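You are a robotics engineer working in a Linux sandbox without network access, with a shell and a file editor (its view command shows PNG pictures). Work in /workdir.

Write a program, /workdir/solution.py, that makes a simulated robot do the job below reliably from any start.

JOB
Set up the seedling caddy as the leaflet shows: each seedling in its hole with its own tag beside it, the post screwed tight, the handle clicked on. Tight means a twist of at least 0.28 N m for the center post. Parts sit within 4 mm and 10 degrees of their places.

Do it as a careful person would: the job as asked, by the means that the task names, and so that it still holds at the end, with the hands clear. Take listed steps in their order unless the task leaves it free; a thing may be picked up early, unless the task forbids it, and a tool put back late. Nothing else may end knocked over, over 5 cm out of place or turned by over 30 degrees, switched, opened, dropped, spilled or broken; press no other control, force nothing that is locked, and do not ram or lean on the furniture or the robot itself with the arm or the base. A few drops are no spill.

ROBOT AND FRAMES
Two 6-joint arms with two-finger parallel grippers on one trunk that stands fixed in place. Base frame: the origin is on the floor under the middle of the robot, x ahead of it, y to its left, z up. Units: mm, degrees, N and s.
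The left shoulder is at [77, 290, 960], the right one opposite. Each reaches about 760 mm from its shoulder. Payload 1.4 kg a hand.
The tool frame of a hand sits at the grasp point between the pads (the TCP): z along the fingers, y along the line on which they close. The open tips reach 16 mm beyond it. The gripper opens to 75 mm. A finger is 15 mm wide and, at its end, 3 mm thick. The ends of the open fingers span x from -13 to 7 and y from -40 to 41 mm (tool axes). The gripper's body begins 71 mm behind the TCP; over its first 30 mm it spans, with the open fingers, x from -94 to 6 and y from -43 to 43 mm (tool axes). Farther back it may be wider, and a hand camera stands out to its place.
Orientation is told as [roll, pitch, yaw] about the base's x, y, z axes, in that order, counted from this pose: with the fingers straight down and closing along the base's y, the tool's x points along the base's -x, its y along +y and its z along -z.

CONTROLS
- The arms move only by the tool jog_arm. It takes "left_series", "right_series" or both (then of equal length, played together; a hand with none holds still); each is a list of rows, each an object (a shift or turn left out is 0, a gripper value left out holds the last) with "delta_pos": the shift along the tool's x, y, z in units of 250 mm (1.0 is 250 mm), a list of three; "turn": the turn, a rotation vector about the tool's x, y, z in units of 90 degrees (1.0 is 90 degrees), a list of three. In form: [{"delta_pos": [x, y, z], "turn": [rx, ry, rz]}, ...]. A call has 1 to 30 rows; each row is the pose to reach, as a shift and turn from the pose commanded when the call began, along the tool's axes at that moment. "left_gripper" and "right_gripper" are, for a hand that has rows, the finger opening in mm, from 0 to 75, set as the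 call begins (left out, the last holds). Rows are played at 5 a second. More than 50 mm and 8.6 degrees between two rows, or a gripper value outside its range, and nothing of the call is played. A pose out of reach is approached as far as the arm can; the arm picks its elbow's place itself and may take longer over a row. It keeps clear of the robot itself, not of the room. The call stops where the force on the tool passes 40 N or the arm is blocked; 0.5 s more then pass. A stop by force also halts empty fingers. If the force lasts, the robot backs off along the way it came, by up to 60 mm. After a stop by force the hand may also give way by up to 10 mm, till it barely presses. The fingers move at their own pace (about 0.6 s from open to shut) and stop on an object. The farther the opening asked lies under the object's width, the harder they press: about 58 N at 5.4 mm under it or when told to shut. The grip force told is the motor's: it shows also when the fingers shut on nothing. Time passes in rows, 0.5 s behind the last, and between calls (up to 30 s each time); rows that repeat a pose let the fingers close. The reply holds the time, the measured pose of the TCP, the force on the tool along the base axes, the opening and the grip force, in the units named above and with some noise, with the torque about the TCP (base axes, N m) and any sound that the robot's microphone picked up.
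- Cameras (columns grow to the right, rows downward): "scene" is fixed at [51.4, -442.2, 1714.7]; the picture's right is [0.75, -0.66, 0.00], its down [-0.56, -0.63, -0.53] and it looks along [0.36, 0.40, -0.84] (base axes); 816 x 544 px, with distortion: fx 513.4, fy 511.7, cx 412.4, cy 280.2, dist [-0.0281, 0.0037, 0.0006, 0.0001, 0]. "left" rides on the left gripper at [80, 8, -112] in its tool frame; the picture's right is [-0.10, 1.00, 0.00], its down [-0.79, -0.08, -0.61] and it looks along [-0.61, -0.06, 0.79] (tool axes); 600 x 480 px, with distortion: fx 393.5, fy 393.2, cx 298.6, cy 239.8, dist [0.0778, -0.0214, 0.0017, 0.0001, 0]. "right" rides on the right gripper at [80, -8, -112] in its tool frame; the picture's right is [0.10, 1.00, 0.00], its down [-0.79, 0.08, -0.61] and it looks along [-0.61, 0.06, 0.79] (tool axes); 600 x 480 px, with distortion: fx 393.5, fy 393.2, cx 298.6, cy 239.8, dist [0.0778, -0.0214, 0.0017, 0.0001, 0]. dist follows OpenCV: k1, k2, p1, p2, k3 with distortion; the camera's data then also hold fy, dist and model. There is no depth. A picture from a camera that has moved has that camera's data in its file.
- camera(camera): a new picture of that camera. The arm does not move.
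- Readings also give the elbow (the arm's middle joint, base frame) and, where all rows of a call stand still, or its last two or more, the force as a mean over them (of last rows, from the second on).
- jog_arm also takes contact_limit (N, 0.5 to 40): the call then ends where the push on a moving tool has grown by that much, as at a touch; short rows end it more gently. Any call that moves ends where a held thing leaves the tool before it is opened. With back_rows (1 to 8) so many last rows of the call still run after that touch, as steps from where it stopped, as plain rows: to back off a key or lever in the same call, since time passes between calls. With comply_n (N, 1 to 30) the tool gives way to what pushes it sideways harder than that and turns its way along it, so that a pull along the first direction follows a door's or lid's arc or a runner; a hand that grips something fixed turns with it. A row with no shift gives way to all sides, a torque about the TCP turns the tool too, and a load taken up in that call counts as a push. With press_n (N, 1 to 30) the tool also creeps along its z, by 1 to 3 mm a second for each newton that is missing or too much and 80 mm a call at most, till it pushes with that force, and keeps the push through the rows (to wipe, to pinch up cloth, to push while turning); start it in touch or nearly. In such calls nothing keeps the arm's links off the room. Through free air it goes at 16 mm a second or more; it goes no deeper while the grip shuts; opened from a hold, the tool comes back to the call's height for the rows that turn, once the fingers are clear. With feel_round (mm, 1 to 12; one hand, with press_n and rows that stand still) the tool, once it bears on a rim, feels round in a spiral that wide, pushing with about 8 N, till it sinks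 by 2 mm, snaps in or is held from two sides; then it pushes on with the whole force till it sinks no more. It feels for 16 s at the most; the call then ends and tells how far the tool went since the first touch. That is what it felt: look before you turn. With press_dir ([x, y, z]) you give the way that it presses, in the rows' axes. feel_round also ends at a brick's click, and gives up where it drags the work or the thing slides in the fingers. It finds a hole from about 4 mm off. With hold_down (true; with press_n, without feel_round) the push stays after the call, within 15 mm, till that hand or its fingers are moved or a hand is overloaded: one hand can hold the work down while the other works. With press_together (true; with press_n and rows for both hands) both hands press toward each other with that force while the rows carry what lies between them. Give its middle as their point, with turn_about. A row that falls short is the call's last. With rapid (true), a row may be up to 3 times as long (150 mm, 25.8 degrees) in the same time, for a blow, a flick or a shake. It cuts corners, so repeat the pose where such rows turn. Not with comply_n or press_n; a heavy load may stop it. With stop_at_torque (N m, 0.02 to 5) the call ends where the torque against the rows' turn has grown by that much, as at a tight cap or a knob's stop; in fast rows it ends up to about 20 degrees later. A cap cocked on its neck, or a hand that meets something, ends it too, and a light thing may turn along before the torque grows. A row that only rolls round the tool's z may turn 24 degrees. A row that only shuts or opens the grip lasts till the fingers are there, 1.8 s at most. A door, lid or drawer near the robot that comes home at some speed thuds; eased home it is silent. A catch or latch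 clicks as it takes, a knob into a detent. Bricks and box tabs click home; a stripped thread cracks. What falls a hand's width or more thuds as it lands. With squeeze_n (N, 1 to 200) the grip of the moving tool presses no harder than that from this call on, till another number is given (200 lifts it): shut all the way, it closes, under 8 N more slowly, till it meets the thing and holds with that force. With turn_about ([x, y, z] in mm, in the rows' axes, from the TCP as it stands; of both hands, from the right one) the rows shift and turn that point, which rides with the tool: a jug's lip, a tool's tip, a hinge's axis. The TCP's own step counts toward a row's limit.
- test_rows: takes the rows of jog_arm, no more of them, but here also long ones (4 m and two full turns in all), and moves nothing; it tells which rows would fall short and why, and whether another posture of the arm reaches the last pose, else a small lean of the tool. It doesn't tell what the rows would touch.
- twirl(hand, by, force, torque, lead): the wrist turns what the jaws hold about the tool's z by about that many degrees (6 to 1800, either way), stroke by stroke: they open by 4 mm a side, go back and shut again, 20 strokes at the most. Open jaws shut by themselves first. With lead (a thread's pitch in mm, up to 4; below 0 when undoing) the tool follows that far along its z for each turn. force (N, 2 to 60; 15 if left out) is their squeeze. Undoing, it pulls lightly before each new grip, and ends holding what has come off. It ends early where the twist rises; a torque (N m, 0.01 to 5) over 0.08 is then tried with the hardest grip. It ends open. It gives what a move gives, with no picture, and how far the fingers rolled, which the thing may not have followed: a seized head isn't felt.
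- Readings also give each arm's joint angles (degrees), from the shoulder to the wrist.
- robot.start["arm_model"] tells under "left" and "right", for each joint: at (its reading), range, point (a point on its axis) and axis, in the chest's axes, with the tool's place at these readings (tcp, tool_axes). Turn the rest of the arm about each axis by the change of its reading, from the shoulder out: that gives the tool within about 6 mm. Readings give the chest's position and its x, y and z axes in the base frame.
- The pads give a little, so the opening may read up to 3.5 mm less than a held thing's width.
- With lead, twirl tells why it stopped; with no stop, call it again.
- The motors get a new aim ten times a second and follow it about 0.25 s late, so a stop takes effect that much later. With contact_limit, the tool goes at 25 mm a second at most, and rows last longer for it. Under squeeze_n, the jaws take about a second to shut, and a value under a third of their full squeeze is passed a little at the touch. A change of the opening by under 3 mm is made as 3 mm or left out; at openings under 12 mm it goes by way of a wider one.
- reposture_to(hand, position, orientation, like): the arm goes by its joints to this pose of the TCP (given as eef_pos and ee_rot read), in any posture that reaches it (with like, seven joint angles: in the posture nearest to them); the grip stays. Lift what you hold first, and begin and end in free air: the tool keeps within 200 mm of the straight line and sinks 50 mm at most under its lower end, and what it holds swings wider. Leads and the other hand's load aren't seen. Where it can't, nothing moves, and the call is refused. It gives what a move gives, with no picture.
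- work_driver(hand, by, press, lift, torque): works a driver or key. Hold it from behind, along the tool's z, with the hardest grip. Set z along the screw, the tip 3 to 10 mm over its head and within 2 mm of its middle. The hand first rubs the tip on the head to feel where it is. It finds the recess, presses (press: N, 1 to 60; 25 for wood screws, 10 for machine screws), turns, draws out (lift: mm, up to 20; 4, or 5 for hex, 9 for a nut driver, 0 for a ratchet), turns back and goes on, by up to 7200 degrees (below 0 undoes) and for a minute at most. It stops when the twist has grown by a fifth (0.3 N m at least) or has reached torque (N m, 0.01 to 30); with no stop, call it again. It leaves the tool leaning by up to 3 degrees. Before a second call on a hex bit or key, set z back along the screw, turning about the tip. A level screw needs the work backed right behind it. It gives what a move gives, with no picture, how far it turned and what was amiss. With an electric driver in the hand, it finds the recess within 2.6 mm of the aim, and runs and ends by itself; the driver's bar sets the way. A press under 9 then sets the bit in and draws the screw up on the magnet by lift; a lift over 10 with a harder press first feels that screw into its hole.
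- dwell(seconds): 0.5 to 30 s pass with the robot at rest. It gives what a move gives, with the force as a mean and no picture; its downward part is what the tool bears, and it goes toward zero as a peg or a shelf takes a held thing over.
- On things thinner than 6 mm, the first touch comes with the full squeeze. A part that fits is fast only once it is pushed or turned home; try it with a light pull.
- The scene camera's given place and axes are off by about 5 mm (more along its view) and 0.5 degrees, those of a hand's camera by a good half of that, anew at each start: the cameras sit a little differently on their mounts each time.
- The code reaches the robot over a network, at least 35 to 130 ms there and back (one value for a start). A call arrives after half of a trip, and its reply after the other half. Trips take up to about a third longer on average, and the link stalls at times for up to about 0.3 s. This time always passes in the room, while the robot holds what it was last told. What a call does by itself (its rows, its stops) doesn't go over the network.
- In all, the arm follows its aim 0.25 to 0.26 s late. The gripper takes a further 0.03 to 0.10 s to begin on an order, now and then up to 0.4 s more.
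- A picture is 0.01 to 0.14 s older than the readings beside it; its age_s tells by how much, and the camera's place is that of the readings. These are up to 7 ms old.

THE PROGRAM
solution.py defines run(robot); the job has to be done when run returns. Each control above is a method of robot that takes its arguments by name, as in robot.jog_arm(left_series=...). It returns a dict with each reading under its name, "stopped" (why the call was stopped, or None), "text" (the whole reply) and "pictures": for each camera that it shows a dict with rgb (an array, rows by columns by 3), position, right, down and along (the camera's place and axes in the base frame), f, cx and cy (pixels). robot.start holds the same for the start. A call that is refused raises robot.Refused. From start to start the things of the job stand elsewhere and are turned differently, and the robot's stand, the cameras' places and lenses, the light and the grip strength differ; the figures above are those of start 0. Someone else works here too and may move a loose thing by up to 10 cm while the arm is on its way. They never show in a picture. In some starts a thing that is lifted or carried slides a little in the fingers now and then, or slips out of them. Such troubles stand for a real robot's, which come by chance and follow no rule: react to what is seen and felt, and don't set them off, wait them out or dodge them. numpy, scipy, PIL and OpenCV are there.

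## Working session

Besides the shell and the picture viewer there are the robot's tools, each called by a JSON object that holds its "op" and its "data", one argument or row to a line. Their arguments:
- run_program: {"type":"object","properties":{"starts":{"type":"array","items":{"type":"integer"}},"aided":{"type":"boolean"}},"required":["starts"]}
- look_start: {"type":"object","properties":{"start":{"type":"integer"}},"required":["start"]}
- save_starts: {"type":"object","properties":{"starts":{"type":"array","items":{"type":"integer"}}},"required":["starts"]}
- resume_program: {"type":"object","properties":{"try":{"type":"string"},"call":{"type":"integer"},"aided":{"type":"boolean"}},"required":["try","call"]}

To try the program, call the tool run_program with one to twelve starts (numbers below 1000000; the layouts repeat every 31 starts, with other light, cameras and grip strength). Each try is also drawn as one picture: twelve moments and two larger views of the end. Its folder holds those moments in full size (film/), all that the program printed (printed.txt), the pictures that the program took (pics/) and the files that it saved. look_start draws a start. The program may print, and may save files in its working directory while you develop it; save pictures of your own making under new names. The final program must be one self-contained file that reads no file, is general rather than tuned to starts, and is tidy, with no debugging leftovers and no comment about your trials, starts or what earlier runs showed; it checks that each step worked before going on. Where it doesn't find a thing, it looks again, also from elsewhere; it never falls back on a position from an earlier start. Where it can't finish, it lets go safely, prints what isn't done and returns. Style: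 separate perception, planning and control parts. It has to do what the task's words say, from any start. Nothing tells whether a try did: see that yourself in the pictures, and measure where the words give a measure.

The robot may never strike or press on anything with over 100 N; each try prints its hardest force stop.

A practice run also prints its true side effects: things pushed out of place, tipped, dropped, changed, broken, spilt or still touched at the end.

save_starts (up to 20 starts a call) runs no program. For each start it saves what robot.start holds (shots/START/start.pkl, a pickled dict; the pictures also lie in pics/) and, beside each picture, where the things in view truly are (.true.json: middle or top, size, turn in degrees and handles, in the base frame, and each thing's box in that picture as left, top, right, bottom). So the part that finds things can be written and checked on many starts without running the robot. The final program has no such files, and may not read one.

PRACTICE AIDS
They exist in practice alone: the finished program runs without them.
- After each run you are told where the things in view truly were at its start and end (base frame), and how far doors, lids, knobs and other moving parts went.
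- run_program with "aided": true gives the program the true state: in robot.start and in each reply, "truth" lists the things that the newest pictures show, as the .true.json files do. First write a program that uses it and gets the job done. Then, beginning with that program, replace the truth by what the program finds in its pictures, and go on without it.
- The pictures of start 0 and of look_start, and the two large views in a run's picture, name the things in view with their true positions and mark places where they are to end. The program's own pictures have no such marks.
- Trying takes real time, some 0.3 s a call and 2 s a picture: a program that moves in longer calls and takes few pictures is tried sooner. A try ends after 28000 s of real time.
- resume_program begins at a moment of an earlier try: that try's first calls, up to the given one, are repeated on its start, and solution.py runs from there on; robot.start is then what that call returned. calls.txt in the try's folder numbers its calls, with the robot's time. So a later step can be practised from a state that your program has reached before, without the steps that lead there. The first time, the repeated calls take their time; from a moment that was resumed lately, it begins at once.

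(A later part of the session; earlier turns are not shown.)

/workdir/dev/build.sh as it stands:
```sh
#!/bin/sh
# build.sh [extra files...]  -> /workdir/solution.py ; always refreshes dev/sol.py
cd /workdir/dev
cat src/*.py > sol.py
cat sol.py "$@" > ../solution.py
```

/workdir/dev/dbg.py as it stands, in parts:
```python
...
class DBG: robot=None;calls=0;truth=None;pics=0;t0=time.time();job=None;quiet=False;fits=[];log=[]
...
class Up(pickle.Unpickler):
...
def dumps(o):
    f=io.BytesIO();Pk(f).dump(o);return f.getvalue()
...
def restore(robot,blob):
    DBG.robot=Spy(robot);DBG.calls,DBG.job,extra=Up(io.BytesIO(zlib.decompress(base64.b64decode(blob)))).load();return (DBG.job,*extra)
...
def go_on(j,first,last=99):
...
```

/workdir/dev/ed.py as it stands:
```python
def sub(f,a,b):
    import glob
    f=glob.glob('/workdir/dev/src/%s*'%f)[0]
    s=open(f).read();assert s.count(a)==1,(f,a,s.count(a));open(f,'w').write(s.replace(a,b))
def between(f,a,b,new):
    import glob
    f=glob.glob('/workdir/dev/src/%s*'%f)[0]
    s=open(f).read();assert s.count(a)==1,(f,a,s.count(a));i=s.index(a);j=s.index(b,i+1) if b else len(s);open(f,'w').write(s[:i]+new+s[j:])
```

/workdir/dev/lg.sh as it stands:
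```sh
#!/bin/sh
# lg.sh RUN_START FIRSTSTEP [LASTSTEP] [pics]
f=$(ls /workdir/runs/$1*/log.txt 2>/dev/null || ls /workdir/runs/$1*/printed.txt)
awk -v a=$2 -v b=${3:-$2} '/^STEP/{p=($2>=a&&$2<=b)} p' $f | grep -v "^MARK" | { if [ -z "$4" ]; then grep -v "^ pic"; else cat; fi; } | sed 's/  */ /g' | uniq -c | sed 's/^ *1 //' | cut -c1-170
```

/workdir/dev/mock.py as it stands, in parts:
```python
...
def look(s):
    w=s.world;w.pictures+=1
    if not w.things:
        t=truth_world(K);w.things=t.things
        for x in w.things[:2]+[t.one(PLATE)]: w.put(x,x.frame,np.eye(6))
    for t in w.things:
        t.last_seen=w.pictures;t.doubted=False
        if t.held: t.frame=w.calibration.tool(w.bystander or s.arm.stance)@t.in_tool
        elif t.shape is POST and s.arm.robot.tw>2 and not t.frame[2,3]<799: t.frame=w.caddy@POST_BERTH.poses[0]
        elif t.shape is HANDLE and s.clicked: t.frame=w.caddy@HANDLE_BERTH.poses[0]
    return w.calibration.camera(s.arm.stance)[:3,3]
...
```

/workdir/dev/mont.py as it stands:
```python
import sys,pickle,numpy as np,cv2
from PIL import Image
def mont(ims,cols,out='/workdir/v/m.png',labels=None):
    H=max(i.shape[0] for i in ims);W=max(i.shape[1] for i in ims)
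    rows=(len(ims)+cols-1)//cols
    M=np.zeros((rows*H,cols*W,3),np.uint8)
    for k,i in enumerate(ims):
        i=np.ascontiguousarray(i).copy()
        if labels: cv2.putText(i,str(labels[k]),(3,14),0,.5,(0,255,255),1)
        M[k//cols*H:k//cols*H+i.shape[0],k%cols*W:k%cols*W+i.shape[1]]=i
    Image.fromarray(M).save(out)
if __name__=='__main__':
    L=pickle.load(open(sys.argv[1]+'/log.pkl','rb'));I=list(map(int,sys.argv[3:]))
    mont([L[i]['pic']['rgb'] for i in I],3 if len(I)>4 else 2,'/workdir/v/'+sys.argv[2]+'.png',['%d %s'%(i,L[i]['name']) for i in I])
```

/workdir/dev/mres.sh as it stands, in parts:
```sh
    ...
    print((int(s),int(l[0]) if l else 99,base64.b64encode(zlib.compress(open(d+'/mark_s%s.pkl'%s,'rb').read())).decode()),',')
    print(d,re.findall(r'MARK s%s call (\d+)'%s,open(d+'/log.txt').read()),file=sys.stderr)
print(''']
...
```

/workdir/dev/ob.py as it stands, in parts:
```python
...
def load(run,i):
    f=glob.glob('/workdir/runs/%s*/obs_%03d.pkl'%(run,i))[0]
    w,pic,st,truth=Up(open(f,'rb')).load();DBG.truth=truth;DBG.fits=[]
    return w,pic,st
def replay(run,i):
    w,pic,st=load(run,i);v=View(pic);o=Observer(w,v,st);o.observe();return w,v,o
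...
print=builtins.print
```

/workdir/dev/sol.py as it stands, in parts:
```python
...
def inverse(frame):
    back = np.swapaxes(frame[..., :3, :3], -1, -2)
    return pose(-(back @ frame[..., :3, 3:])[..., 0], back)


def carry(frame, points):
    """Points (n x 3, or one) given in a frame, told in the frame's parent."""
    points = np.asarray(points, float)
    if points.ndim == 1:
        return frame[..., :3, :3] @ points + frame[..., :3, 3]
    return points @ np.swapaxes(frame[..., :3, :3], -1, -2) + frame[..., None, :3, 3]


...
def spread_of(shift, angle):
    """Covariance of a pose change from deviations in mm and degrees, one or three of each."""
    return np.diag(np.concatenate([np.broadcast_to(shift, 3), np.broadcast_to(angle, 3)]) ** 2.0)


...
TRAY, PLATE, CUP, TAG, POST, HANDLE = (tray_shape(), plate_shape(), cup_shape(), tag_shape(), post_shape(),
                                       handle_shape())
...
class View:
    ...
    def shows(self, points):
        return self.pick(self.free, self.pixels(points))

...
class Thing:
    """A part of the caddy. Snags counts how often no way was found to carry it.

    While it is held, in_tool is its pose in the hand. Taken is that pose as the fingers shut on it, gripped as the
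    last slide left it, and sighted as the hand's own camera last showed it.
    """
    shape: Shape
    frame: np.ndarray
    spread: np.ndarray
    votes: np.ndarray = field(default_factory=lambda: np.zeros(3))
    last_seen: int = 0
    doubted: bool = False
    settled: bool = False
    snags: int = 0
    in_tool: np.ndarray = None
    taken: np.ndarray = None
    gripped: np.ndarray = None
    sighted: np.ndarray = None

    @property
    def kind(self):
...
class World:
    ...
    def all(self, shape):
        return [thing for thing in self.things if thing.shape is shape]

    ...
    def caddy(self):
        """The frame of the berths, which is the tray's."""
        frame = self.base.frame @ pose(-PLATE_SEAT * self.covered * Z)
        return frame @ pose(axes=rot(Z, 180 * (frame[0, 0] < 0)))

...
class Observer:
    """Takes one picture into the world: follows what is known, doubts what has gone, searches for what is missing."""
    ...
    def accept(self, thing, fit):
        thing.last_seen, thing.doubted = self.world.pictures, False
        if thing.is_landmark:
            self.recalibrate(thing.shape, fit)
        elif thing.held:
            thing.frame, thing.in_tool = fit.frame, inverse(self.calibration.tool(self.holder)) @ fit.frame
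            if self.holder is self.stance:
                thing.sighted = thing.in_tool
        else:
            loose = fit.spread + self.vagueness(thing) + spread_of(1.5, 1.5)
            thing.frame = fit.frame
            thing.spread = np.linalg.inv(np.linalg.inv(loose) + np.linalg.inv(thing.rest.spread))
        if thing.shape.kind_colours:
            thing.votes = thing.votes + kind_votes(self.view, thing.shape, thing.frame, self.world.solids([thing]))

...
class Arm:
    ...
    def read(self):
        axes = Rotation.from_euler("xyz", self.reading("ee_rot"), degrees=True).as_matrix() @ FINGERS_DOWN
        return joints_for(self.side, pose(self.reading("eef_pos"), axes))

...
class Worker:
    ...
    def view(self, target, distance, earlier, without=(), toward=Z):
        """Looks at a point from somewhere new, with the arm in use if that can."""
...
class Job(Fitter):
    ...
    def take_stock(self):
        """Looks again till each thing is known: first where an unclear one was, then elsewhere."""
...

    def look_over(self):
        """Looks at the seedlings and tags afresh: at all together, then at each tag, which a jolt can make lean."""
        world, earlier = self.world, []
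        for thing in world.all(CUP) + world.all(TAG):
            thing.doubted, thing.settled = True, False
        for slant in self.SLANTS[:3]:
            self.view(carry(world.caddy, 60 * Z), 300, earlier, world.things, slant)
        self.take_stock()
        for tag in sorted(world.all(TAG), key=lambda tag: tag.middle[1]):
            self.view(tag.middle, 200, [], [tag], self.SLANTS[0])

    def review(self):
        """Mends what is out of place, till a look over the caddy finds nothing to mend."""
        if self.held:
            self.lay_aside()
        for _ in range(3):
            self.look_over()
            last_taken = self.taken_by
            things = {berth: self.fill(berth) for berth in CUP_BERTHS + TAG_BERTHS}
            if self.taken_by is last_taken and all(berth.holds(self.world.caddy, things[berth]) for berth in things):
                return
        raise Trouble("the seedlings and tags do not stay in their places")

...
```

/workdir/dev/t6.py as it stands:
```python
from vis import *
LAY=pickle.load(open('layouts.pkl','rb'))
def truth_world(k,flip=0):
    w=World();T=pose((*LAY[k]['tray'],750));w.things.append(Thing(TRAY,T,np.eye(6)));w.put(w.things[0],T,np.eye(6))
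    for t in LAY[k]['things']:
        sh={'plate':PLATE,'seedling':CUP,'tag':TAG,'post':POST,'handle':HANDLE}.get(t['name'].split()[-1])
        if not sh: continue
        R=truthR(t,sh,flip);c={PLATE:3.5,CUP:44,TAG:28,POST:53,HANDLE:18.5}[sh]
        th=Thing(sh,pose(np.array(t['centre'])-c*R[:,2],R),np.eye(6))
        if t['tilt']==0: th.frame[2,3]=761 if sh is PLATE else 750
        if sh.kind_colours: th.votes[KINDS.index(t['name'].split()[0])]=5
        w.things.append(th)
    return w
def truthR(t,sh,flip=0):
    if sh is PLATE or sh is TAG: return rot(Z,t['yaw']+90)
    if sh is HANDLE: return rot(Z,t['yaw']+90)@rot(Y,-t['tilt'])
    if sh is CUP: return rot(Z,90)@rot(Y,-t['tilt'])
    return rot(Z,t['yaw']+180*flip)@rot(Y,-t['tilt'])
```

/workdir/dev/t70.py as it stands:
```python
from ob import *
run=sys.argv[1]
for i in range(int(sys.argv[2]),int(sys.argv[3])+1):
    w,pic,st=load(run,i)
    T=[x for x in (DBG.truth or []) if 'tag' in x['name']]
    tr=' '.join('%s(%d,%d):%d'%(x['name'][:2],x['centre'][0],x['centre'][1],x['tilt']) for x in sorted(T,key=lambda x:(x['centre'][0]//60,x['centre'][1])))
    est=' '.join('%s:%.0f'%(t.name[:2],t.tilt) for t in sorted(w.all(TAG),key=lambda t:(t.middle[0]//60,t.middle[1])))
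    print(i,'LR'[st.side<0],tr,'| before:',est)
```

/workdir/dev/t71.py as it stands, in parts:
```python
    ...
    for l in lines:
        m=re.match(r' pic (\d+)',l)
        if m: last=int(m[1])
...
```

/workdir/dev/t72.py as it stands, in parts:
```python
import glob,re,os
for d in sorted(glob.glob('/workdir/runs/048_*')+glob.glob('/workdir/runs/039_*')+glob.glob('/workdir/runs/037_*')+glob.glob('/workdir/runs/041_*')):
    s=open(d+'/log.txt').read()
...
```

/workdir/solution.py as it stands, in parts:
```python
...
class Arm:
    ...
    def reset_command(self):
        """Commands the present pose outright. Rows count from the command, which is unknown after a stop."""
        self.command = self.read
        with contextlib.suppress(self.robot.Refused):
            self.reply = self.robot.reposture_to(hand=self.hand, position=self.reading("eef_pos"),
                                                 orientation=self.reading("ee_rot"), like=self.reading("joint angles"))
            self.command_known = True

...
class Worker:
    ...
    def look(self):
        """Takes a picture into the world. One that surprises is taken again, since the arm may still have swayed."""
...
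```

```bash
cd /workdir/dev; ./lg.sh 049 5 9 | grep -v "peck\|width\|down" | head -50; echo; ./lg.sh 050 19 19 pics | cut -c1-150 | grep -v "spotted\|peck"; echo; ./lg.sh 051 16 19 | grep -v "post seen" | sed 's/twist \[[^,]*, [^,]*, \([^]]*\)\].*/\1/' | tr '\n' ' ' | cut -c1-3500
```

```text
STEP 5 set a kohlrabi seedling t=241 real 172
PLAN t=248 kohlrabi seedling R cost 1.1 tilt 30>30 az 36>30 [ 43. -80. 4.] 
 before kohlrabi seedling seen [ 87.07 -424.91 -0.35] yaw 5.9 tilt 0.5 
 held kohlrabi seedling seen [ 83.62 -424.92 28.78] yaw 5.4 tilt 1.0 
 after kohlrabi seedling seen [ 45.24 -78.05 4.89] yaw -0.6 tilt 2.4 
STEP 6 set a collard seedling t=292 real 213
PLAN t=296 collard seedling R cost 1.6 tilt 40>40 az 6>45 [-43. 80. 4.] 
 before collard seedling seen [ 85.53 -190.28 -0.14] yaw 6.3 tilt 0.5 
 held collard seedling seen [ 83.53 -190.33 30.57] yaw 6.8 tilt 1.8 
 after collard seedling seen [-40.81 79.55 4.29] yaw 44.2 tilt 0.3 true [-42. 78. 48.] yaw -60.0 tilt 0 err [1.18 1.79 0.29]
STEP 7 set a kohlrabi seedling t=338 real 254
PLAN t=343 kohlrabi seedling R cost 1.0 tilt 30>30 az -23>15 [-43. 0. 4.] 
 before kohlrabi seedling seen [ 5.93 -171.09 -0.09] yaw 6.5 tilt 0.4 true [ 5. -171. 44.] yaw -47.0 tilt 0 err [ 1.19 -0.18 -0.09]
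 held kohlrabi seedling seen [ 4.74 -171.7 32.81] yaw 5.2 tilt 0.6 true [ 3. -172. 77.] yaw -47.0 tilt 1 err [ 2.13 0.05 -0.2 ]
 after kohlrabi seedling seen [-42.25 0.57 3.54] yaw 44.5 tilt 0.2 true [-43. -1. 48.] yaw -9.0 tilt 0 err [ 0.63 1.67 -0.46]
STEP 8 set a mustard seedling t=384 real 299
PLAN t=391 mustard seedling R cost 0.3 tilt 15>15 az 93>30 [-43. -80. 4.] 
 before mustard seedling seen [ 1.69 -339.74 0.37] yaw -11.4 tilt 0.1 true [ 1. -340. 45.] yaw -79.0 tilt 0 err [ 0.59 0.26 -0.63]
 held mustard seedling seen [ 1.73 -340.07 33.83] yaw -11.8 tilt 0.6 true [ 1. -340. 76.] yaw -79.0 tilt 1 err [1.09 0.2 1.83]
 after mustard seedling seen [-42.99 -79.03 3.93] yaw -75.3 tilt 0.1 true [-44. -80. 49.] yaw -143.0 tilt 0 err [ 1.06 1. -1.07]
 plate seen [ 0.08 0.47 29.96] yaw -0.3 tilt 0.0 true [ 0. 0. 33.] yaw -90.0 tilt 0 err [0.08 0.46 0.46]
 handle UNSEEN [-146.33 338.67 16.55] yaw 132.2 tilt 105.1 true [-159. 352. 11.] yaw -136.0 tilt 104 err [ 0.35 -0.43 0.72]
 kohlrabi seedling seen [-42.39 0.94 3.61] yaw 44.6 tilt 0.2 true [-43. -1. 48.] yaw -9.0 tilt 0 err [ 0.47 1.94 -0.39]
 kohlrabi seedling seen [ 43.85 -78.39 4.12] yaw -1.0 tilt 0.2 true [ 43. -80. 48.] yaw -31.0 tilt 0 err [0.84 1.46 0.12]
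 mustard seedling seen [44.37 80.21 4.22] yaw -15.3 tilt 1.0 true [45. 79. 49.] yaw -54.0 tilt 0 err [ 0.04 1.52 -0.79]
 collard seedling seen [-40.93 80.11 4.01] yaw 44.4 tilt 0.0 true [-42. 78. 48.] yaw -60.0 tilt 0 err [1.04 2.11 0.01]
 collard seedling seen [45.06 -0.4 4.1 ] yaw 89.5 tilt 0.2 true [44. -1. 48.] yaw 87.0 tilt 0 err [1.17 0.54 0.1 ]
 mustard seedling seen [-42.99 -79.03 3.93] yaw -75.3 tilt 0.1 true [-44. -80. 49.] yaw -143.0 tilt 0 err [ 1.06 1. -1.07]
 kohlrabi tag UNSEEN [-154.47 -274.67 -0. ] yaw 0.2 tilt 0.4 true [-155. -275. 28.] yaw -90.0 tilt 0 err [ 0.4 0.45 -0.01]
 mustard tag UNSEEN [-154.95 -189.56 -0.11] yaw -179.9 tilt 0.4 true [-155. -190. 28.] yaw -90.0 tilt 0 err [ 0.25 0.38 -0.12]
 kohlrabi tag UNSEEN [-154.07 -359.45 -0.31] yaw 0.1 tilt 0.3 true [-155. -360. 28.] yaw -90.0 tilt 0 err [ 1.05 0.62 -0.31]
 mustard tag UNSEEN [-103.79 -275.06 0.15] yaw -179.6 tilt 0.9 true [-105. -275. 28.] yaw -90.0 tilt 0 err [0.84 0.18 0.15]
 collard tag UNSEEN [-104.6 -359.43 0.03] yaw 0.2 tilt 0.1 true [-105. -360. 28.] yaw -90.0 tilt 0 err [0.41 0.61 0.03]
 collard tag UNSEEN [-104.66 -189.34 0.02] yaw -179.3 tilt 0.8 true [-105. -190. 28.] yaw -90.0 tilt 0 err [0.46 0.29 0.02]
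 post UNSEEN [-206.56 333.22 -0.2 ] yaw 79.0 tilt 87.3 true [-208. 280. 2.] yaw 162.0 tilt 87 err [0.09 0.3 0.34]
END t=429 real 344

STEP 19 check the caddy t=1307 real 1268
 pic 140 c611 L 0.7s 16 PlPoHaSeSeSeSeSeSeTaTaTaTa | pl:128/145 ta:38/61 ta:40/67 DOUBT mustard tag,collard tag
 pic 141 c613 L 0.4s 16 PlPoHaSeSeSeSeSeTaTaTa | pl:147/169 
 pic 142 c615 L 0.4s 16 PlPoHaSeSeSeSeSeSeTaTa | pl:170/179 
 pic 143 c617 L 0.3s 16 PlPoHaSeSeSeSeSeTaTaTa | pl:138/144 
 pic 144 c619 L 0.5s 16 PlPoHaSeTa | pl:16/17 ta:0/43 ta:0/43 DOUBT collard tag
 pic 145 c621 L 0.4s 16 PlPoHaSeTa | pl:18/18 ta:0/41 ta:0/41 DOUBT collard tag
 pic 146 c623 L 0.3s 16 PlPoHaSeTaTaTa | pl:60/68 po:9/13 
 pic 147 c625 L 0.5s 16 PlPoHaSeSeSeSeSeSeTaTaTaTaTaTa | pl:141/162 po:14/32 po:15/32 
 pic 148 c627 L 0.4s 16 PlPoHaSeSeSeSeSeSeTaTaTaTaTaTa | pl:123/135 
 pic 149 c630 L 0.5s 16 PlPoHaSeSeSeSeSeSeTaTaTaTaTaTa | pl:151/164 po:15/27 po:17/28 
PLAN t=1346 kohlrabi tag L cost 0.5 tilt 30>20 az 30>2 [-85. 0. 30.] 
 before kohlrabi tag seen [-81.25 0.9 30.8 ] yaw 1.0 tilt 16.3 true [-89. -5. 58.] yaw -87.0 tilt 16 err [ 4.98 -1.45 -0.32]
 pic 150 c637 L 0.4s 16 PlPoHaSeSeSeSeSeSeTaTaTaTaTaTa | pl:126/143 po:6/19 ta:36/39 
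 width 37.4 23.0 [ 0.65 0.5 0.59 -0.57 0.02 -0.03]
 held kohlrabi tag seen [-81.64 1.66 66.42] yaw 1.1 tilt 16.6 true [-89. -4. 93.] yaw -87.0 tilt 17 err [ 4.59 -1.84 0.25]
 pic 151 c639 L 0.5s 16 PlPoHaSeSeSeSeSeSeTaTaTaTaTaTa | pl:160/173 po:17/34 po:16/33 ta:40/43 
 pic 152 c642 R 0.6s 16 PlPoHaSeSeSeSeSeSeTaTaTaTaTaTa | pl:158/206 ta:35/38 ta:45/78 
 pic 153 c644 R 0.5s 16 PlPoHaSeSeSeSeSeSeTaTaTaTaTaTa | pl:152/201 ta:25/25 
 down [ 0.37 -0.23 -0.01] [0.7, -1.9, 3.6]
 pic 154 c650 L 0.6s 16 PlPoHaSeSeSeSeSeSeTaTaTaTaTaTa | pl:132/167 po:14/30 po:18/28 
 pic 155 c651 R 0.7s 16 PlPoHaSeSeSeSeSeSeTaTaTaTaTaTa | pl:165/205 ta:46/78 
 after kohlrabi tag seen [-81.75 -2.09 29.92] yaw 1.4 tilt 0.2 true [-86. 0. 58.] yaw -89.0 tilt 0 err [ 4.16 -2.05 -0.08]
 pic 156 c655 L 0.4s 16 PlPoHaSeSeSeSeSeSeTaTaTaTaTaTa | pl:147/151 
 pic 157 c657 L 0.5s 16 PlPoHaSeSeSeSeSeSeTaTaTaTa | pl:131/148 ta:37/65 DOUBT mustard tag,collard tag
 pic 158 c659 L 0.4s 16 PlPoHaSeSeSeSeSeTaTaTa | pl:153/176 
 pic 159 c661 L 0.4s 16 PlPoHaSeSeSeSeSeSeTaTaTa | pl:170/181 
 pic 160 c663 L 0.4s 16 PlPoHaSeSeSeSeSeTaTaTa | pl:156/161 
 pic 161 c665 L 0.4s 16 PlPoHaSeTa | pl:19/20 ta:0/40 ta:0/40 DOUBT collard tag
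 pic 162 c667 L 0.5s 16 PlPoHaSeTa | pl:19/20 ta:0/40 ta:0/40 DOUBT collard tag
 pic 163 c669 L 0.3s 16 PlPoHaSeTaTaTa | pl:60/66 
 pic 164 c671 L 0.5s 16 PlPoHaSeSeSeSeSeSeTaTaTaTaTaTa | pl:167/187 
 pic 165 c673 L 0.6s 16 PlPoHaSeSeSeSeSeSeTaTaTaTaTa | pl:139/172 po:40/62 po:43/62 
 pic 166 c676 L 0.4s 16 PlPoHaSeSeSeSeSeSeTaTaTaTaTa | pl:143/153 
PLAN t=1430 collard tag L cost 0.5 tilt 30>20 az 30>2 [-85. 80. 30.] 
 before collard tag seen [-83.7 80.65 30.71] yaw 0.9 tilt 16.4 true [-91. 75. 58.] yaw -87.0 tilt 16 err [ 4.48 -1.75 -0.43]
 pic 167 c683 L 0.4s 16 PlPoHaSeSeSeSeSeSeTaTaTaTaTa | pl:122/146 ta:37/38 
 width 37.4 23.2 [-0.43 0.04 -0.58 -0.29 -0.56 -1.46]
 held collard tag seen [-83.3 81.26 66.22] yaw 2.2 tilt 16.4 true [-91. 75. 94.] yaw -87.0 tilt 17 err [ 4.49 -0.98 -0.92]
 pic 168 c685 L 0.4s 16 PlPoHaSeSeSeSeSeSeTaTaTaTaTa | pl:128/153 ta:50/50 
 pic 169 c689 R 0.7s 16 PlPoHaSeSeSeSeSeSeTaTaTaTaTaTa | pl:100/118 po:23/59 po:17/54 ta:22/42 ta:50/51 
 pic 170 c693 R 0.6s 16 PlPoHaSeSeSeSeSeSeTaTaTaTaTaTa | pl:95/110 po:21/58 po:23/59 ta:36/37 
 down [-0.26 -0.68 0.66] [-0.4, 0.0, 6.0]
 pic 171 c699 L 0.4s 16 PlPoHaSeSeSeSeSeSeTaTaTaTaTa | pl:116/146 
 pic 172 c700 R 0.6s 16 PlPoHaSeSeSeSeSeSeTaTaTaTaTaTa | pl:98/112 po:28/61 po:22/55 
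 after collard tag seen [-84.04 77.91 30. ] yaw 1.6 tilt 0.2 true [-88. 80. 58.] yaw -88.0 tilt 0 err [ 4.01 -2. 0. ]
 pic 173 c705 L 0.3s 16 PlPoHaSeSeSeSeSeSeTaTaTaTaTaTa | pl:155/165 
 pic 174 c707 L 0.8s 16 PlPoHaSeSeSeSeSeSeTaTaTa | pl:117/135 DOUBT mustard tag,mustard tag,collard tag
 pic 175 c709 L 0.5s 16 PlPoHaSeSeSeSeSeTaTaTa | pl:148/176 DOUBT mustard tag
 pic 176 c711 L 0.5s 16 PlPoHaSeSeSeSeSeSeTaTaTa | pl:175/181 DOUBT mustard tag
 pic 177 c713 L 0.4s 16 PlPoHaSeSeSeSeSeSeTaTaTaTa | pl:168/182 
 pic 178 c715 L 0.4s 16 PlPoHaSeSeSeSeSeTaTaTa | pl:150/157 
 pic 179 c717 L 0.2s 16 PlPoHaSeTa | pl:17/17 
 pic 180 c719 L 0.4s 16 PlPoHaSeSeSeSeSeSeTaTaTaTa | pl:171/187 
 pic 181 c721 L 0.3s 16 PlPoHaSeSeSeSe | pl:88/111 po:20/69 po:24/57 
 pic 182 c723 L 0.4s 16 PlPoHaSeSeSeSeSeSeTaTaTaTaTaTa | pl:160/188 
 pic 183 c725 L 0.3s 16 PlPoHaSeSeSeTaTaTa | pl:89/95 
 plate seen [ 2.82 0.56 29.91] yaw 1.6 tilt 0.1 true [-2. 2. 33.] yaw 92.0 tilt 0 err [ 4.82 -1.44 0.41]
 post seen [ 3.07 -0.26 47.54] yaw -119.2 tilt 0.5 true [ -2. 2. 101.] yaw -173.0 tilt 0 err [ 5.04 -1.79 -0.47]
 handle seen [ 2.38 0.07 141.18] yaw -178.3 tilt 2.1 true [ -2. 2. 161.] yaw 92.0 tilt 0 err [ 4.61 -1.31 -1.35]
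 mustard seedling seen [43.9 81.38 3.69] yaw 3.5 tilt 0.3 true [39. 83. 49.] yaw -95.0 tilt 0 err [ 5.03 -1.47 -1.31]
 collard seedling seen [-43.05 78.68 3.72] yaw 76.8 tilt 0.3 true [-47. 80. 48.] yaw -19.0 tilt 0 err [ 3.91 -1.08 -0.28]
 mustard seedling seen [-38.74 -81.35 3.61] yaw 31.5 tilt 0.2 true [-44. -79. 49.] yaw 133.0 tilt 0 err [ 5.22 -2.17 -1.39]
 collard seedling seen [45.09 0.83 3.62] yaw 122.3 tilt 0.5 true [41. 4. 48.] yaw 33.0 tilt 0 err [ 4.37 -2.88 -0.38]
 kohlrabi seedling seen [-41.66 -1.31 3.91] yaw -43.2 tilt 0.3 true [-46. 1. 48.] yaw 41.0 tilt 0 err [ 4.45 -2.07 -0.09]
 kohlrabi seedling seen [ 47.69 -79.54 3.98] yaw 61.5 tilt 0.5 true [ 44. -78. 48.] yaw -83.0 tilt 0 err [ 4. -1.36 -0.02]
 kohlrabi tag seen [-81.78 -1.81 29.93] yaw 1.1 tilt 0.3 true [-86. 0. 58.] yaw -89.0 tilt 0 err [ 4.38 -1.83 -0.07]
 kohlrabi tag seen [ 89.01 -76.54 30.18] yaw 1.8 tilt 6.1 true [ 88. -75. 58.] yaw -88.0 tilt 6 err [ 4.01 -1.51 0.02]
 mustard tag seen [86.16 82.09 29.27] yaw 1.0 tilt 5.4 true [79. 85. 58.] yaw -88.0 tilt 6 err [ 4.54 -2.69 -0.85]
 mustard tag seen [-77.98 -83.55 28.52] yaw -178.3 tilt 5.7 true [-87. -80. 58.] yaw -88.0 tilt 6 err [ 6.24 -3.78 -1.62]
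 collard tag seen [87.27 3.27 30.15] yaw 1.5 tilt 2.6 true [82. 5. 58.] yaw -89.0 tilt 3 err [ 4.03 -1.99 0.12]
 collard tag seen [-84.31 78.55 29.76] yaw 1.7 tilt 0.7 true [-88. 80. 58.] yaw -88.0 tilt 0 err [ 4.05 -1.41 -0.24]
END t=1536 real 1480

STEP 16 screw the post tight t=999 real 825 PLAN t=1011 post L cost 3.3 tilt 37>55 az -46>-91 [ 0. 0. 53.5]   width 25.9 51.1 [-0.77 0. -0.88 0. 0. 0. ]  held post UNSEEN [-102.43 223.66 44.56] yaw -96.3 tilt 89.6 true [-149. 247. 44.] yaw -146.0 tilt 90 err [-0.42 1.16 0.94]  peck [0. 0.] [ 1.46 -0.28] 0.6 [-1.0, 1.1, 3.1]  peck [-1.24 0.2 ] [ 0.51 -0.3 ] 6.2 [2.8, -0.5, 2.6]  down [ 0.03 -1.45 -0.29] [1.5, 0.1, 1.3]  0.05  0.05  0.11  0.03  0.1  0.08  0.1  0.07  0.08  0.07  stroke False  0.05  0.08  0.07  0.08  0.1  0.07  0.05  0.12  -0.01  0.06  stroke False  0.1  0.0  0.06  0.07  0.08  0.13  0.07  0.04  0.07  0.08  stroke False  0.04  0.09  0.05  0.1  0.1  0.09  0.1  0.06  0.07  0.08  stroke False  0.05  0.07  0.08  0.1  0.06  0.1  0.07  0.06  0.07  0.08  stroke False  0.05  0.08  0.03  0.04  0.06  0.08  0.03  0.1  0.06  0.07  stroke False  0.07  0.05  0.06  0.03  0.08  0.09  0.09  0.09  0.03  0.03  stroke False  0.01  0.08  0.07  0.11  0.1  0.11  0.06  0.04  0.12  0.08  stroke False  0.1  0.13  0.09  0.08  0.08  0.12  0.08  0.09  0.05  0.08  stroke False  0.06  0.07  0.2  0.51  0.54  0.58  stroke True STEP 17 put the caddy where it stood t=1413 real 1504 STEP 18 click the handle on t=1413 real 1504 PLAN t=1420 handle L cost 3.3 tilt 24>80 az -133>-1 [ 0. 0. 143.5]   before handle seen [-200.21 306.19 16.11] yaw 45.3 tilt 104.3 true [-189. 320. 11.] yaw 140.0 tilt 104 err [ 0.32 -0.11 0.54]  width 16.8 51.2 [ 1.53 0.24 3.47 -0.41 -0.43 0.31]  held handle seen [-162.66 308.64 47.19] yaw 45.2 tilt 103.6 true [-151. 323. 43.]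 yaw 140.0 tilt 104 err [ 0.04 -0.74 -0.15]  peck [0. 0.] [-0.27 0.73] 7.5 [-0.1, 0.7, 1.7]  spotted handle seen [ 5.66 -0.13 146.8 ] yaw 179.6 tilt 1.3 true [ 5. 0. 165.] yaw 89.0 tilt 1 err [ 1.01 -0.36 0.27]  down [ 1.12 0.97 -0.18] [-0.4, -1.8, 1.4]  after handle seen [ 6.03 -1.53 142.88] yaw 179.4 tilt 1.4 true [ 5. 0. 162.] yaw 89.0 tilt 0 err [ 1.08 -1.98 -0.65]  ! 711 None {'heard': 'snap'} STEP 19 check the caddy t=1500 real 1591  plate seen [ 5.3 -0.09 30.24] yaw -0.8 tilt 0.1 true [ 5. 0. 33.] yaw 89.0 tilt 0 err [ 0.29 -0.09 0.74]  handle seen [ 5.81 0.14 141.54] yaw 178.6 tilt 0.8 true [ 5. 0. 161.] yaw 89.0 tilt 0 err [ 1.05 0.09 -0.98]  collard seedling seen [-36.04 78.94 4.12] yaw -0.9 tilt 0.3 true [-37. 78. 48.] yaw -100.0 tilt 0 err [0.9 0.69 0.12]  mustard seedling seen [50.6 79.54 4.28] yaw -0.6 tilt 0.2 true [50. 79. 49.] yaw -99.0 tilt 0 err [ 0.72 0.42 -0.72]  kohlrabi seedling seen [-38.79 -0.69 3.97] yaw 59.1 tilt 0.1 true [-39. 0. 48.] yaw -2.0 tilt 0 err [ 0.26 -0.73 -0.03]  kohlrabi seedling seen [ 48.5 -82.43 3.8 ] yaw 177.9 tilt 0.1 true [ 48. -82. 48.] yaw 7.0 tilt 0 err [ 0.49 -0.39 -0.2 ]  mustard seedling seen [-38.61 -81.69 3.77] yaw 119.0 tilt 0.1 true [-39. -81. 49.] yaw 60.0 tilt 0 err [ 0.41 -0.77 -1.23]  collard seedling seen [47.7 -2.67 4.21] yaw 29.0 tilt 0.5 true [47. -2. 48.] yaw 124.0 tilt 0 err [ 0.98 -0.37 0.21]  kohlrabi tag seen [ 89.28 -81.67 30.42] yaw 0.4 tilt 1.1 true [ 89. -82. 58.] yaw -90.0 tilt 0 err [0.8 0.12 0.41]  collard tag seen [89.67 -1.51 30.35] yaw -0.4 tilt 0.4 true [90. -1. 58.] yaw -91.0 tilt 0 err [-0.17 -0.61 0.35]  kohlrabi tag seen [-79.26 1.54 30.07] yaw -1.0 tilt 0.5 true [-79. 2. 58.] yaw -91.0 tilt 0 err [-0.13 -0.67 0.06]  mustard tag seen [90.19 78.1 29.82] yaw -3.1 tilt 5.5 true [89. 79. 58.]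 yaw -91.0 tilt 6 err [-1.49 -0.64 -0.31]  collard tag seen [-78.51 81.23 30.31] yaw -0.8 tilt 0.4 true [-78. 82. 58.] yaw -91.0 tilt 0 err [-0.32
```

```bash
cd /workdir/dev && python3 t70.py 050_start231 140 150 | sed 's/.*| //' | tr '\n' ';'; cat ov.py; python3 ov.py 050_start231 143 144 146 147 148 149
```

```text
before: mu:1 ko:0 co:3 ko:2 co:1 mu:5;before: mu:11 ko:9 co:3 ko:2 co:1 mu:5;before: mu:11 ko:9 co:3 ko:3 co:2 mu:5;before: mu:11 ko:9 co:3 ko:4 co:2 mu:5;before: mu:6 ko:16 co:3 ko:4 co:2 mu:5;before: mu:6 ko:16 co:3 ko:5 co:2 mu:5;before: mu:6 ko:16 co:3 ko:5 co:2 mu:5;before: mu:6 ko:16 co:3 ko:6 co:3 mu:5;before: mu:7 ko:16 co:14 ko:6 co:3 mu:5;before: mu:6 ko:16 co:16 ko:6 co:3 mu:5;before: mu:6 ko:16 co:16 ko:6 co:3 mu:5;import sys,cv2
from mont import mont
d=sys.argv[1];I=list(map(int,sys.argv[2:]))
import glob
d=glob.glob('/workdir/runs/%s*'%d)[0]
ims=[cv2.imread('%s/ov_%03d.jpg'%(d,i))[...,::-1] for i in I]
if len(I)>1: ims=[cv2.resize(i,None,fx=.62 if len(I)<=4 else .45,fy=.62 if len(I)<=4 else .45,interpolation=cv2.INTER_AREA) for i in ims]
mont(ims,1 if len(I)==1 else 2 if len(I)<=4 else 3,labels=I)
```

View /workdir/v/m.png

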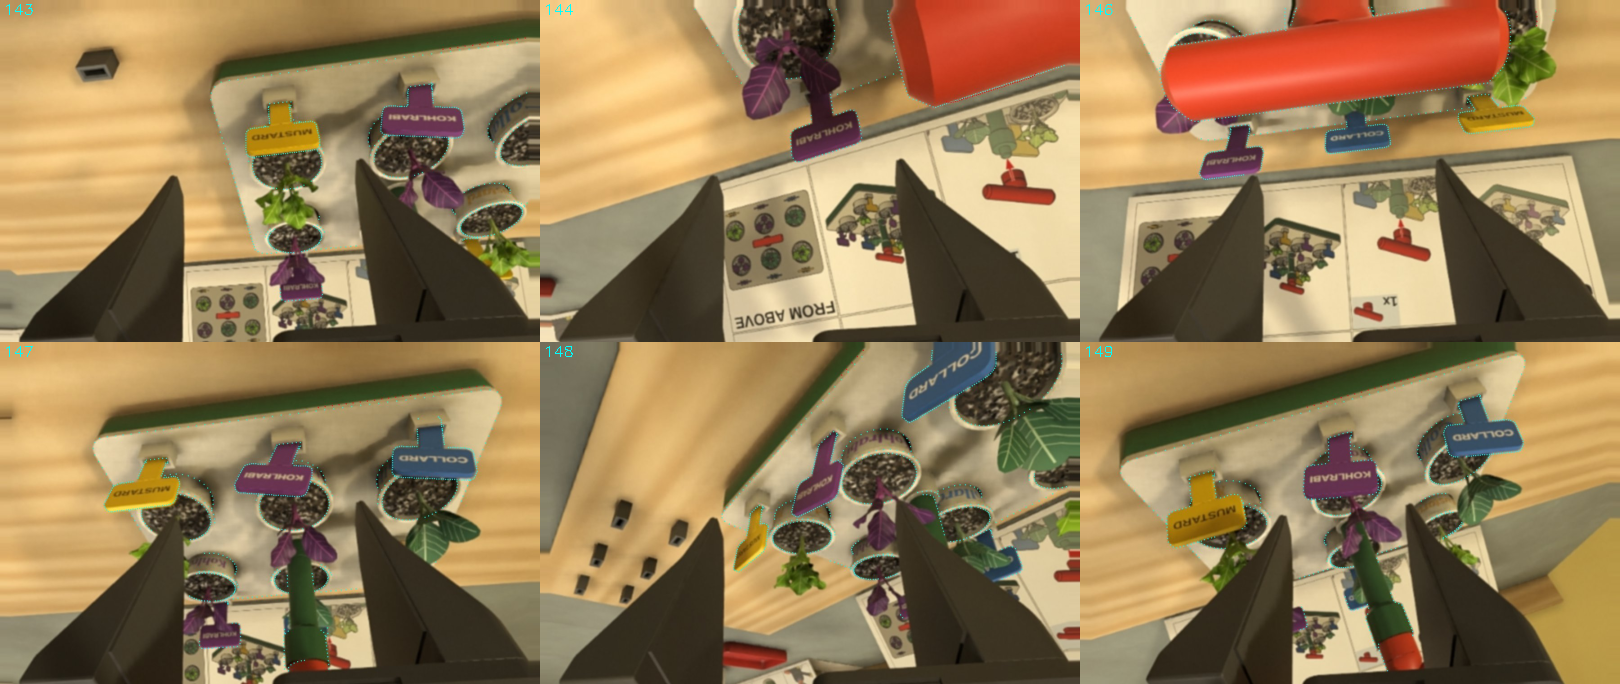

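```bash
cd /workdir/dev && cat > t73.py <<'E'
from ob import *
import re,os
_acc=Observer.accept
A=[]
def acc(s,t,f):
    _acc(s,t,f)
    if t.shape is TAG: A.append((t,f))
Observer.accept=acc
for d in sorted(glob.glob('/workdir/runs/048_*')):
    s=open(d+'/log.txt').read()
    if 'STEP 19' not in s: continue
    pics=list(map(int,re.findall(r' pic (\d+)',s[s.index('STEP 19'):])))[:3]
    out={}
    for i in pics:
        A.clear();w,v,o=replay(os.path.basename(d),i)
        for t,f in A:
            m=carry(inverse(w.caddy),t.middle);k=('N' if m[0]<0 else 'F')+str(int(round(m[1]/80)))
            up=(inverse(w.caddy)@t.frame)[:3,2]
            sd=np.sqrt(np.linalg.inv(f.information+np.linalg.inv(spread_of((3,3,1),15)))[3,3])
            out.setdefault(k,[]).append('%d/%d s%.1f:%.0f'%(f.agreed,f.seen,sd,np.degrees(up[1])))
    print(os.path.basename(d)[-3:],' | '.join(k+' '+', '.join(out[k]) for k in sorted(out)))
E
python3 t73.py
```

```text
217 F-1 21/21 s2.5:0, 31/32 s1.6:-0, 13/13 s2.4:-0 | F0 37/43 s1.5:-1, 22/22 s1.4:-1 | F1 36/36 s1.0:-0, 14/14 s3.0:0 | N-1 79/85 s0.6:-0, 49/55 s0.9:-0 | N0 74/77 s0.7:-0, 86/89 s0.5:-0 | N1 47/50 s1.4:0, 72/73 s0.7:0
219 F-1 22/23 s1.6:-1 | F0 11/11 s2.7:0, 30/33 s1.8:0, 22/22 s1.3:-0 | F1 55/56 s0.9:0, 12/13 s3.3:0 | N-1 47/60 s1.5:4, 48/51 s1.6:3 | N0 66/67 s0.7:-1, 76/77 s0.7:0 | N1 61/65 s0.9:0
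220 F-1 23/24 s1.7:-0 | F0 15/16 s3.0:-0, 21/21 s1.9:-0, 12/12 s3.1:-0 | F1 56/64 s0.8:0, 18/21 s1.8:0 | N-1 52/62 s1.1:0, 56/63 s1.0:0 | N0 67/68 s0.6:0, 80/80 s0.5:-0 | N1 18/18 s2.1:1, 73/76 s0.7:0
222 F-1 11/11 s2.6:-1, 24/25 s2.1:-0 | F0 12/13 s2.9:1, 24/26 s1.2:0 | F1 27/30 s2.1:-0 | N-1 52/54 s1.8:0, 22/22 s2.9:0 | N0 69/70 s0.6:-0, 63/65 s1.0:-0 | N1 70/70 s0.7:-0
224 F-1 18/18 s1.6:-1, 56/56 s0.9:0 | F0 13/13 s2.6:1, 33/35 s1.8:1 | F1 22/25 s2.4:-1 | N-1 43/71 s1.1:-0, 71/80 s0.8:0 | N0 77/82 s0.5:-0, 85/90 s0.5:-0 | N1 76/79 s0.6:1, 90/90 s0.4:0
229 F-1 11/11 s2.9:-0, 38/52 s1.6:-1 | F0 20/20 s2.5:-1, 33/54 s1.1:-1 | F1 12/12 s2.8:1, 20/25 s2.3:-0 | N-1 66/70 s0.7:2, 31/50 s2.4:1 | N0 75/77 s0.5:-0, 58/62 s1.5:-1, 42/47 s0.9:-0 | N1 75/78 s0.6:1, 20/20 s3.0:1, 50/50 s1.4:0
231 F-1 23/24 s2.1:1, 25/29 s2.3:0, 27/27 s2.0:0 | F0 25/28 s2.1:-1, 25/25 s1.6:-0 | F1 56/56 s0.9:0 | N-1 53/65 s0.9:5 | N0 40/62 s2.7:-2 | N1 11/12 s3.2:-3
241 F-1 16/16 s2.5:-1, 13/13 s2.3:-1 | F0 17/17 s3.1:-0, 23/23 s1.4:-0 | F1 10/10 s3.0:-1, 26/26 s1.9:-1 | N-1 61/72 s0.7:3, 75/89 s0.6:1 | N0 76/78 s0.4:-0, 76/80 s0.6:-0 | N1 72/73 s0.7:1, 66/67 s0.8:1
242 F-1 18/18 s2.6:-0, 15/15 s2.5:-0 | F0 25/25 s1.4:0 | F1 29/29 s1.9:1 | N-1 55/65 s0.8:3, 55/69 s0.9:1 | N0 73/74 s0.5:0, 80/81 s0.7:0 | N1 75/75 s0.7:0, 65/67 s0.8:-0
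244 F-1 21/21 s2.6:1, 60/60 s0.8:0 | F0 46/46 s0.7:0 | F1 32/32 s1.6:-1 | N-1 67/81 s0.7:-0 | N0 83/85 s0.4:0 | N1 55/58 s1.3:0
246 F-1 18/18 s2.7:-0, 31/32 s1.7:-0, 13/14 s2.7:-0 | F0 40/40 s1.2:-0, 22/24 s1.6:-0 | F1 54/57 s1.0:1, 13/13 s3.6:0 | N-1 54/69 s0.8:3, 24/28 s2.8:3 | N0 66/66 s0.8:-0, 75/75 s0.7:-0 | N1 42/42 s1.7:0, 63/63 s1.0:0
```

```bash
cd /workdir/dev && cat > p11.py <<'E'
from ed import *
between('70','    def look_over(self):','    def review(self):','''    def look_over(self):
        """Looks at the seedlings and tags afresh. A jolt can make a tag lean, which only its clear outline shows."""
        world, earlier, before = self.world, [], self.world.pictures
        for thing in world.all(CUP) + world.all(TAG):
            thing.doubted, thing.settled = True, False
        for slant in self.SLANTS[:3]:
            self.view(carry(world.caddy, 60 * Z), 300, earlier, world.things, slant)
        self.take_stock()
        for tag, slant in itertools.product(world.all(TAG), self.SLANTS[:3]):
            if tag.last_clear <= before:
                self.view(tag.middle, 280, [], [tag], slant)

''')
sub('47','''    last_seen: int = 0
''','''    last_seen: int = 0
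    last_clear: int = 0
''')
sub('47','''    """A part of the caddy. Snags counts how often no way was found to carry it.

''','''    """A part of the caddy.

    Last_seen and last_clear are the numbers of the last pictures that showed it at all, and clearly.
    Snags counts how often no way was found to carry it.
''')
sub('47','''        thing.last_seen, thing.doubted = self.world.pictures, False
''','''        thing.last_seen, thing.doubted = self.world.pictures, False
        if fit.agreed >= 24 and fit.quality > 0.85:
            thing.last_clear = self.world.pictures
''')
E
PYTHONPATH=. python3 p11.py && ./build.sh && awk 'length>120' sol.py
sed -i 's/t.last_seen=w.pictures;t.doubted=False/t.last_seen=t.last_clear=w.pictures;t.doubted=False/' mock.py
sed -n '1,30p' ../runs/048_start226/calls.txt | head -3; grep -n "" ../runs/048_start226/calls.txt | sed -n '124,132p' | cut -c1-160; grep -n "pic 3[3-6] \|Trouble\|thud" ../runs/048_start226/log.txt | head -12 | cut -c1-150
```

```text
1 0.8 s reposture_to
2 4.2 s jog_arm
3 4.9 s reposture_to
124:124 264.1 s jog_arm
125:125 266.1 s jog_arm
126:126 266.1 s camera
127:127 269.7 s jog_arm
128:128 270.5 s jog_arm
129:129 272.2 s jog_arm
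130:130 274.8 s jog_arm
131:131 280.2 s jog_arm
132:132 282.0 s jog_arm
82: pic 33 c118 R 0.3s 16 PlSeSeSeSeSe | pl:28/38 
85: pic 34 c126 R 0.2s 16 SeSeSe | pl:14/18 se:120/135 
88:   ! 127 stopped in row 11 (right hand): the held thing left the tool; the commanded pose is now the measured one {'heard': 'thud'}
89:Trouble: the right arm stopped: stopped in row 11 (right hand): the held thing left the tool; the commanded pose is now the measured one
90: pic 35 c133 R 1.1s 16 PlSeSeSeSeSeTaTaTaTaTaSe | pl:200/203 se:14/50 se:19/45 
91:Trouble: there is no way to bring the kohlrabi seedling to its place
92:Trouble: there is no way to bring the kohlrabi seedling to its place
93:Trouble: there is no way to bring the kohlrabi seedling to its place
94:Trouble: there is no way to bring the kohlrabi seedling to its place
95:Trouble: there is no way to bring the kohlrabi seedling to its place
96:Trouble: there is no way to bring the kohlrabi seedling to its place
97:Trouble: there is no way to bring the kohlrabi seedling to its place
```

```bash
cd /workdir/dev && python3 - <<'E' > /tmp/e8.py
import zlib,base64
d='/workdir/runs/048_start226/'
print('BLOB=%r'%base64.b64encode(zlib.compress(open(d+'mark_s5.pkl','rb').read())).decode())
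from ob import *
w,pic,st=load('048_start226',35)
print('WORLD=%r'%base64.b64encode(zlib.compress(dumps(w))).decode())
print('''
def run(robot):
    j,=restore(robot,BLOB);w=Up(io.BytesIO(zlib.decompress(base64.b64decode(WORLD)))).load()
    j.world=j.planner.world=w;j.planner.calibration=w.calibration;DBG.clock=robot.start['clock']
    for a in j.arms.values():
        a.calibration=w.calibration;a.reply=DBG.robot.start;a.command=a.read;a.command_known=False
    j.arm=j.arms[-1];j.arm.reset_command();j.look()
    go_on(j,5,9)
''')
E
./build.sh dbg.py /tmp/e8.py && python3 -c "import ast;ast.parse(open('/workdir/solution.py').read())"
```

```text
(no output)
```

{"op": "resume_program", "data": {
  "try": "048_start226",
  "call": 132,
  "aided": true
}}

```text
start 226: the program crashed; ended at 284 s after 0 calls; force stops 0; side effects: none; picture: runs/052_start226/film.png
truly, at the start (base frame, mm): cup plate middle [544.0, 365.0, 764.0], turned -90.0 degrees; collard seedling middle [599.0, -111.0, 794.0], turned -100.0 degrees; collard tag middle [409.0, -280.0, 778.0], turned -90.0 degrees; kohlrabi seedling middle [519.0, -91.0, 794.0], turned -47.0 degrees; kohlrabi tag middle [359.0, -280.0, 778.0], turned -90.0 degrees; mustard seedling middle [613.0, -199.0, 795.0], turned -36.0 degrees; mustard tag middle [359.0, -110.0, 778.0], turned -90.0 degrees; mustard seedling middle [515.0, -260.0, 795.0], turned -79.0 degrees; mustard tag middle [409.0, -195.0, 778.0], turned -90.0 degrees; collard seedling middle [529.0, -181.0, 794.0], turned 7.0 degrees; collard tag middle [409.0, -110.0, 778.0], turned -90.0 degrees; kohlrabi seedling middle [599.0, -346.0, 794.0], turned -23.0 degrees; kohlrabi tag middle [359.0, -195.0, 778.0], turned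 -90.0 degrees; center post middle [306.0, 360.0, 752.0], turned 162.0 degrees; carry handle middle [355.0, 432.0, 761.0], turned -136.0 degrees; caddy board middle [494.0, 80.0, 754.0], turned -90.0 degrees
truly, at the end (base frame, mm): cup plate middle [514.0, 80.0, 783.0], turned -90.0 degrees; collard seedling middle [599.0, -111.0, 794.0], turned -100.0 degrees; collard tag middle [409.0, -280.0, 778.0], turned -90.0 degrees; kohlrabi seedling middle [519.0, -91.0, 794.0], turned -47.0 degrees; kohlrabi tag middle [359.0, -280.0, 778.0], turned -90.0 degrees; mustard seedling middle [559.0, 159.0, 799.0], turned -54.0 degrees; mustard tag middle [359.0, -110.0, 778.0], turned -90.0 degrees; mustard seedling middle [515.0, -260.0, 795.0], turned -79.0 degrees; mustard tag middle [409.0, -195.0, 778.0], turned -90.0 degrees; collard seedling middle [558.0, 79.0, 798.0], turned 87.0 degrees; collard tag middle [409.0, -110.0, 778.0], turned -90.0 degrees; kohlrabi seedling middle [514.0, 19.0, 803.0], turned 72.0 degrees; kohlrabi tag middle [359.0, -195.0, 778.0], turned -90.0 degrees; center post middle [306.0, 360.0, 752.0], turned 162.0 degrees; carry handle middle [355.0, 432.0, 761.0], turned -136.0 degrees; green drip tray middle [514.0, 80.0, 780.0], turned -90.0 degrees
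Traceback (most recent call last):
  File "solution.py", line 2699, in run
    j,=restore(robot,BLOB);w=Up(io.BytesIO(zlib.decompress(base64.b64decode(WORLD)))).load()
                             ~~~~~~~~~~~~~~~~~~~~~~~~~~~~~~~~~~~~~~~~~~~~~~~~~~~~~~~~~~~~~^^
ValueError: non-tuple names in Numpy dtype unpickling
```

```bash
cd /workdir/dev; ./lg.sh 052 5 9 | grep -v "peck\|width\|down\|UNSEEN" | head -50; ./mres.sh 048_start231:19
```

```text
/workdir/runs/048_start231 ['608']
```

{"op": "resume_program", "data": {
  "try": "048_start231",
  "call": 608,
  "aided": true
}}

```text
start 231: the program ran to its end; ended at 1464 s after 84 calls; force stops 0; side effects: none; picture: runs/053_start231/film.png
truly, at the start (base frame, mm): cup plate middle [496.0, 446.0, 764.0], turned 95.0 degrees; collard seedling middle [549.0, -10.0, 794.0], turned -100.0 degrees; collard tag middle [359.0, -180.0, 778.0], turned -90.0 degrees; kohlrabi seedling middle [423.0, 9.0, 794.0], turned 77.0 degrees; kohlrabi tag middle [309.0, -180.0, 778.0], turned -90.0 degrees; mustard seedling middle [549.0, -95.0, 795.0], turned -88.0 degrees; mustard tag middle [309.0, -10.0, 778.0], turned -90.0 degrees; mustard seedling middle [453.0, -163.0, 795.0], turned 93.0 degrees; mustard tag middle [359.0, -95.0, 778.0], turned -90.0 degrees; collard seedling middle [454.0, -95.0, 794.0], turned -88.0 degrees; collard tag middle [359.0, -10.0, 778.0], turned -90.0 degrees; kohlrabi seedling middle [574.0, -169.0, 794.0], turned -143.0 degrees; kohlrabi tag middle [309.0, -95.0, 778.0], turned -90.0 degrees; center post middle [273.0, 371.0, 760.0], turned 167.0 degrees; carry handle middle [255.0, 510.0, 755.0], turned 64.0 degrees; caddy board middle [444.0, 180.0, 754.0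], turned -90.0 degrees
truly, at the end (base frame, mm): cup plate middle [466.0, 181.0, 783.0], turned 92.0 degrees; collard seedling middle [421.0, 259.0, 798.0], turned -19.0 degrees; collard tag middle [550.0, 184.0, 808.0], turned -89.0 degrees; kohlrabi seedling middle [422.0, 180.0, 798.0], turned 41.0 degrees; kohlrabi tag middle [556.0, 104.0, 808.0], turned -88.0 degrees; mustard seedling middle [507.0, 262.0, 799.0], turned -95.0 degrees; mustard tag middle [547.0, 264.0, 808.0], turned -88.0 degrees; mustard seedling middle [424.0, 100.0, 799.0], turned 133.0 degrees; mustard tag middle [382.0, 99.0, 808.0], turned -88.0 degrees; collard seedling middle [509.0, 183.0, 798.0], turned 33.0 degrees; collard tag middle [380.0, 259.0, 808.0], turned -88.0 degrees; kohlrabi seedling middle [512.0, 101.0, 798.0], turned -83.0 degrees; kohlrabi tag middle [382.0, 179.0, 808.0], turned -88.0 degrees; center post middle [467.0, 181.0, 851.0], turned -173.0 degrees; carry handle middle [467.0, 181.0, 911.0], turned 92.0 degrees; dosing cup middle [654.0, -580.0, 925.0], turned -90.0 degrees
```

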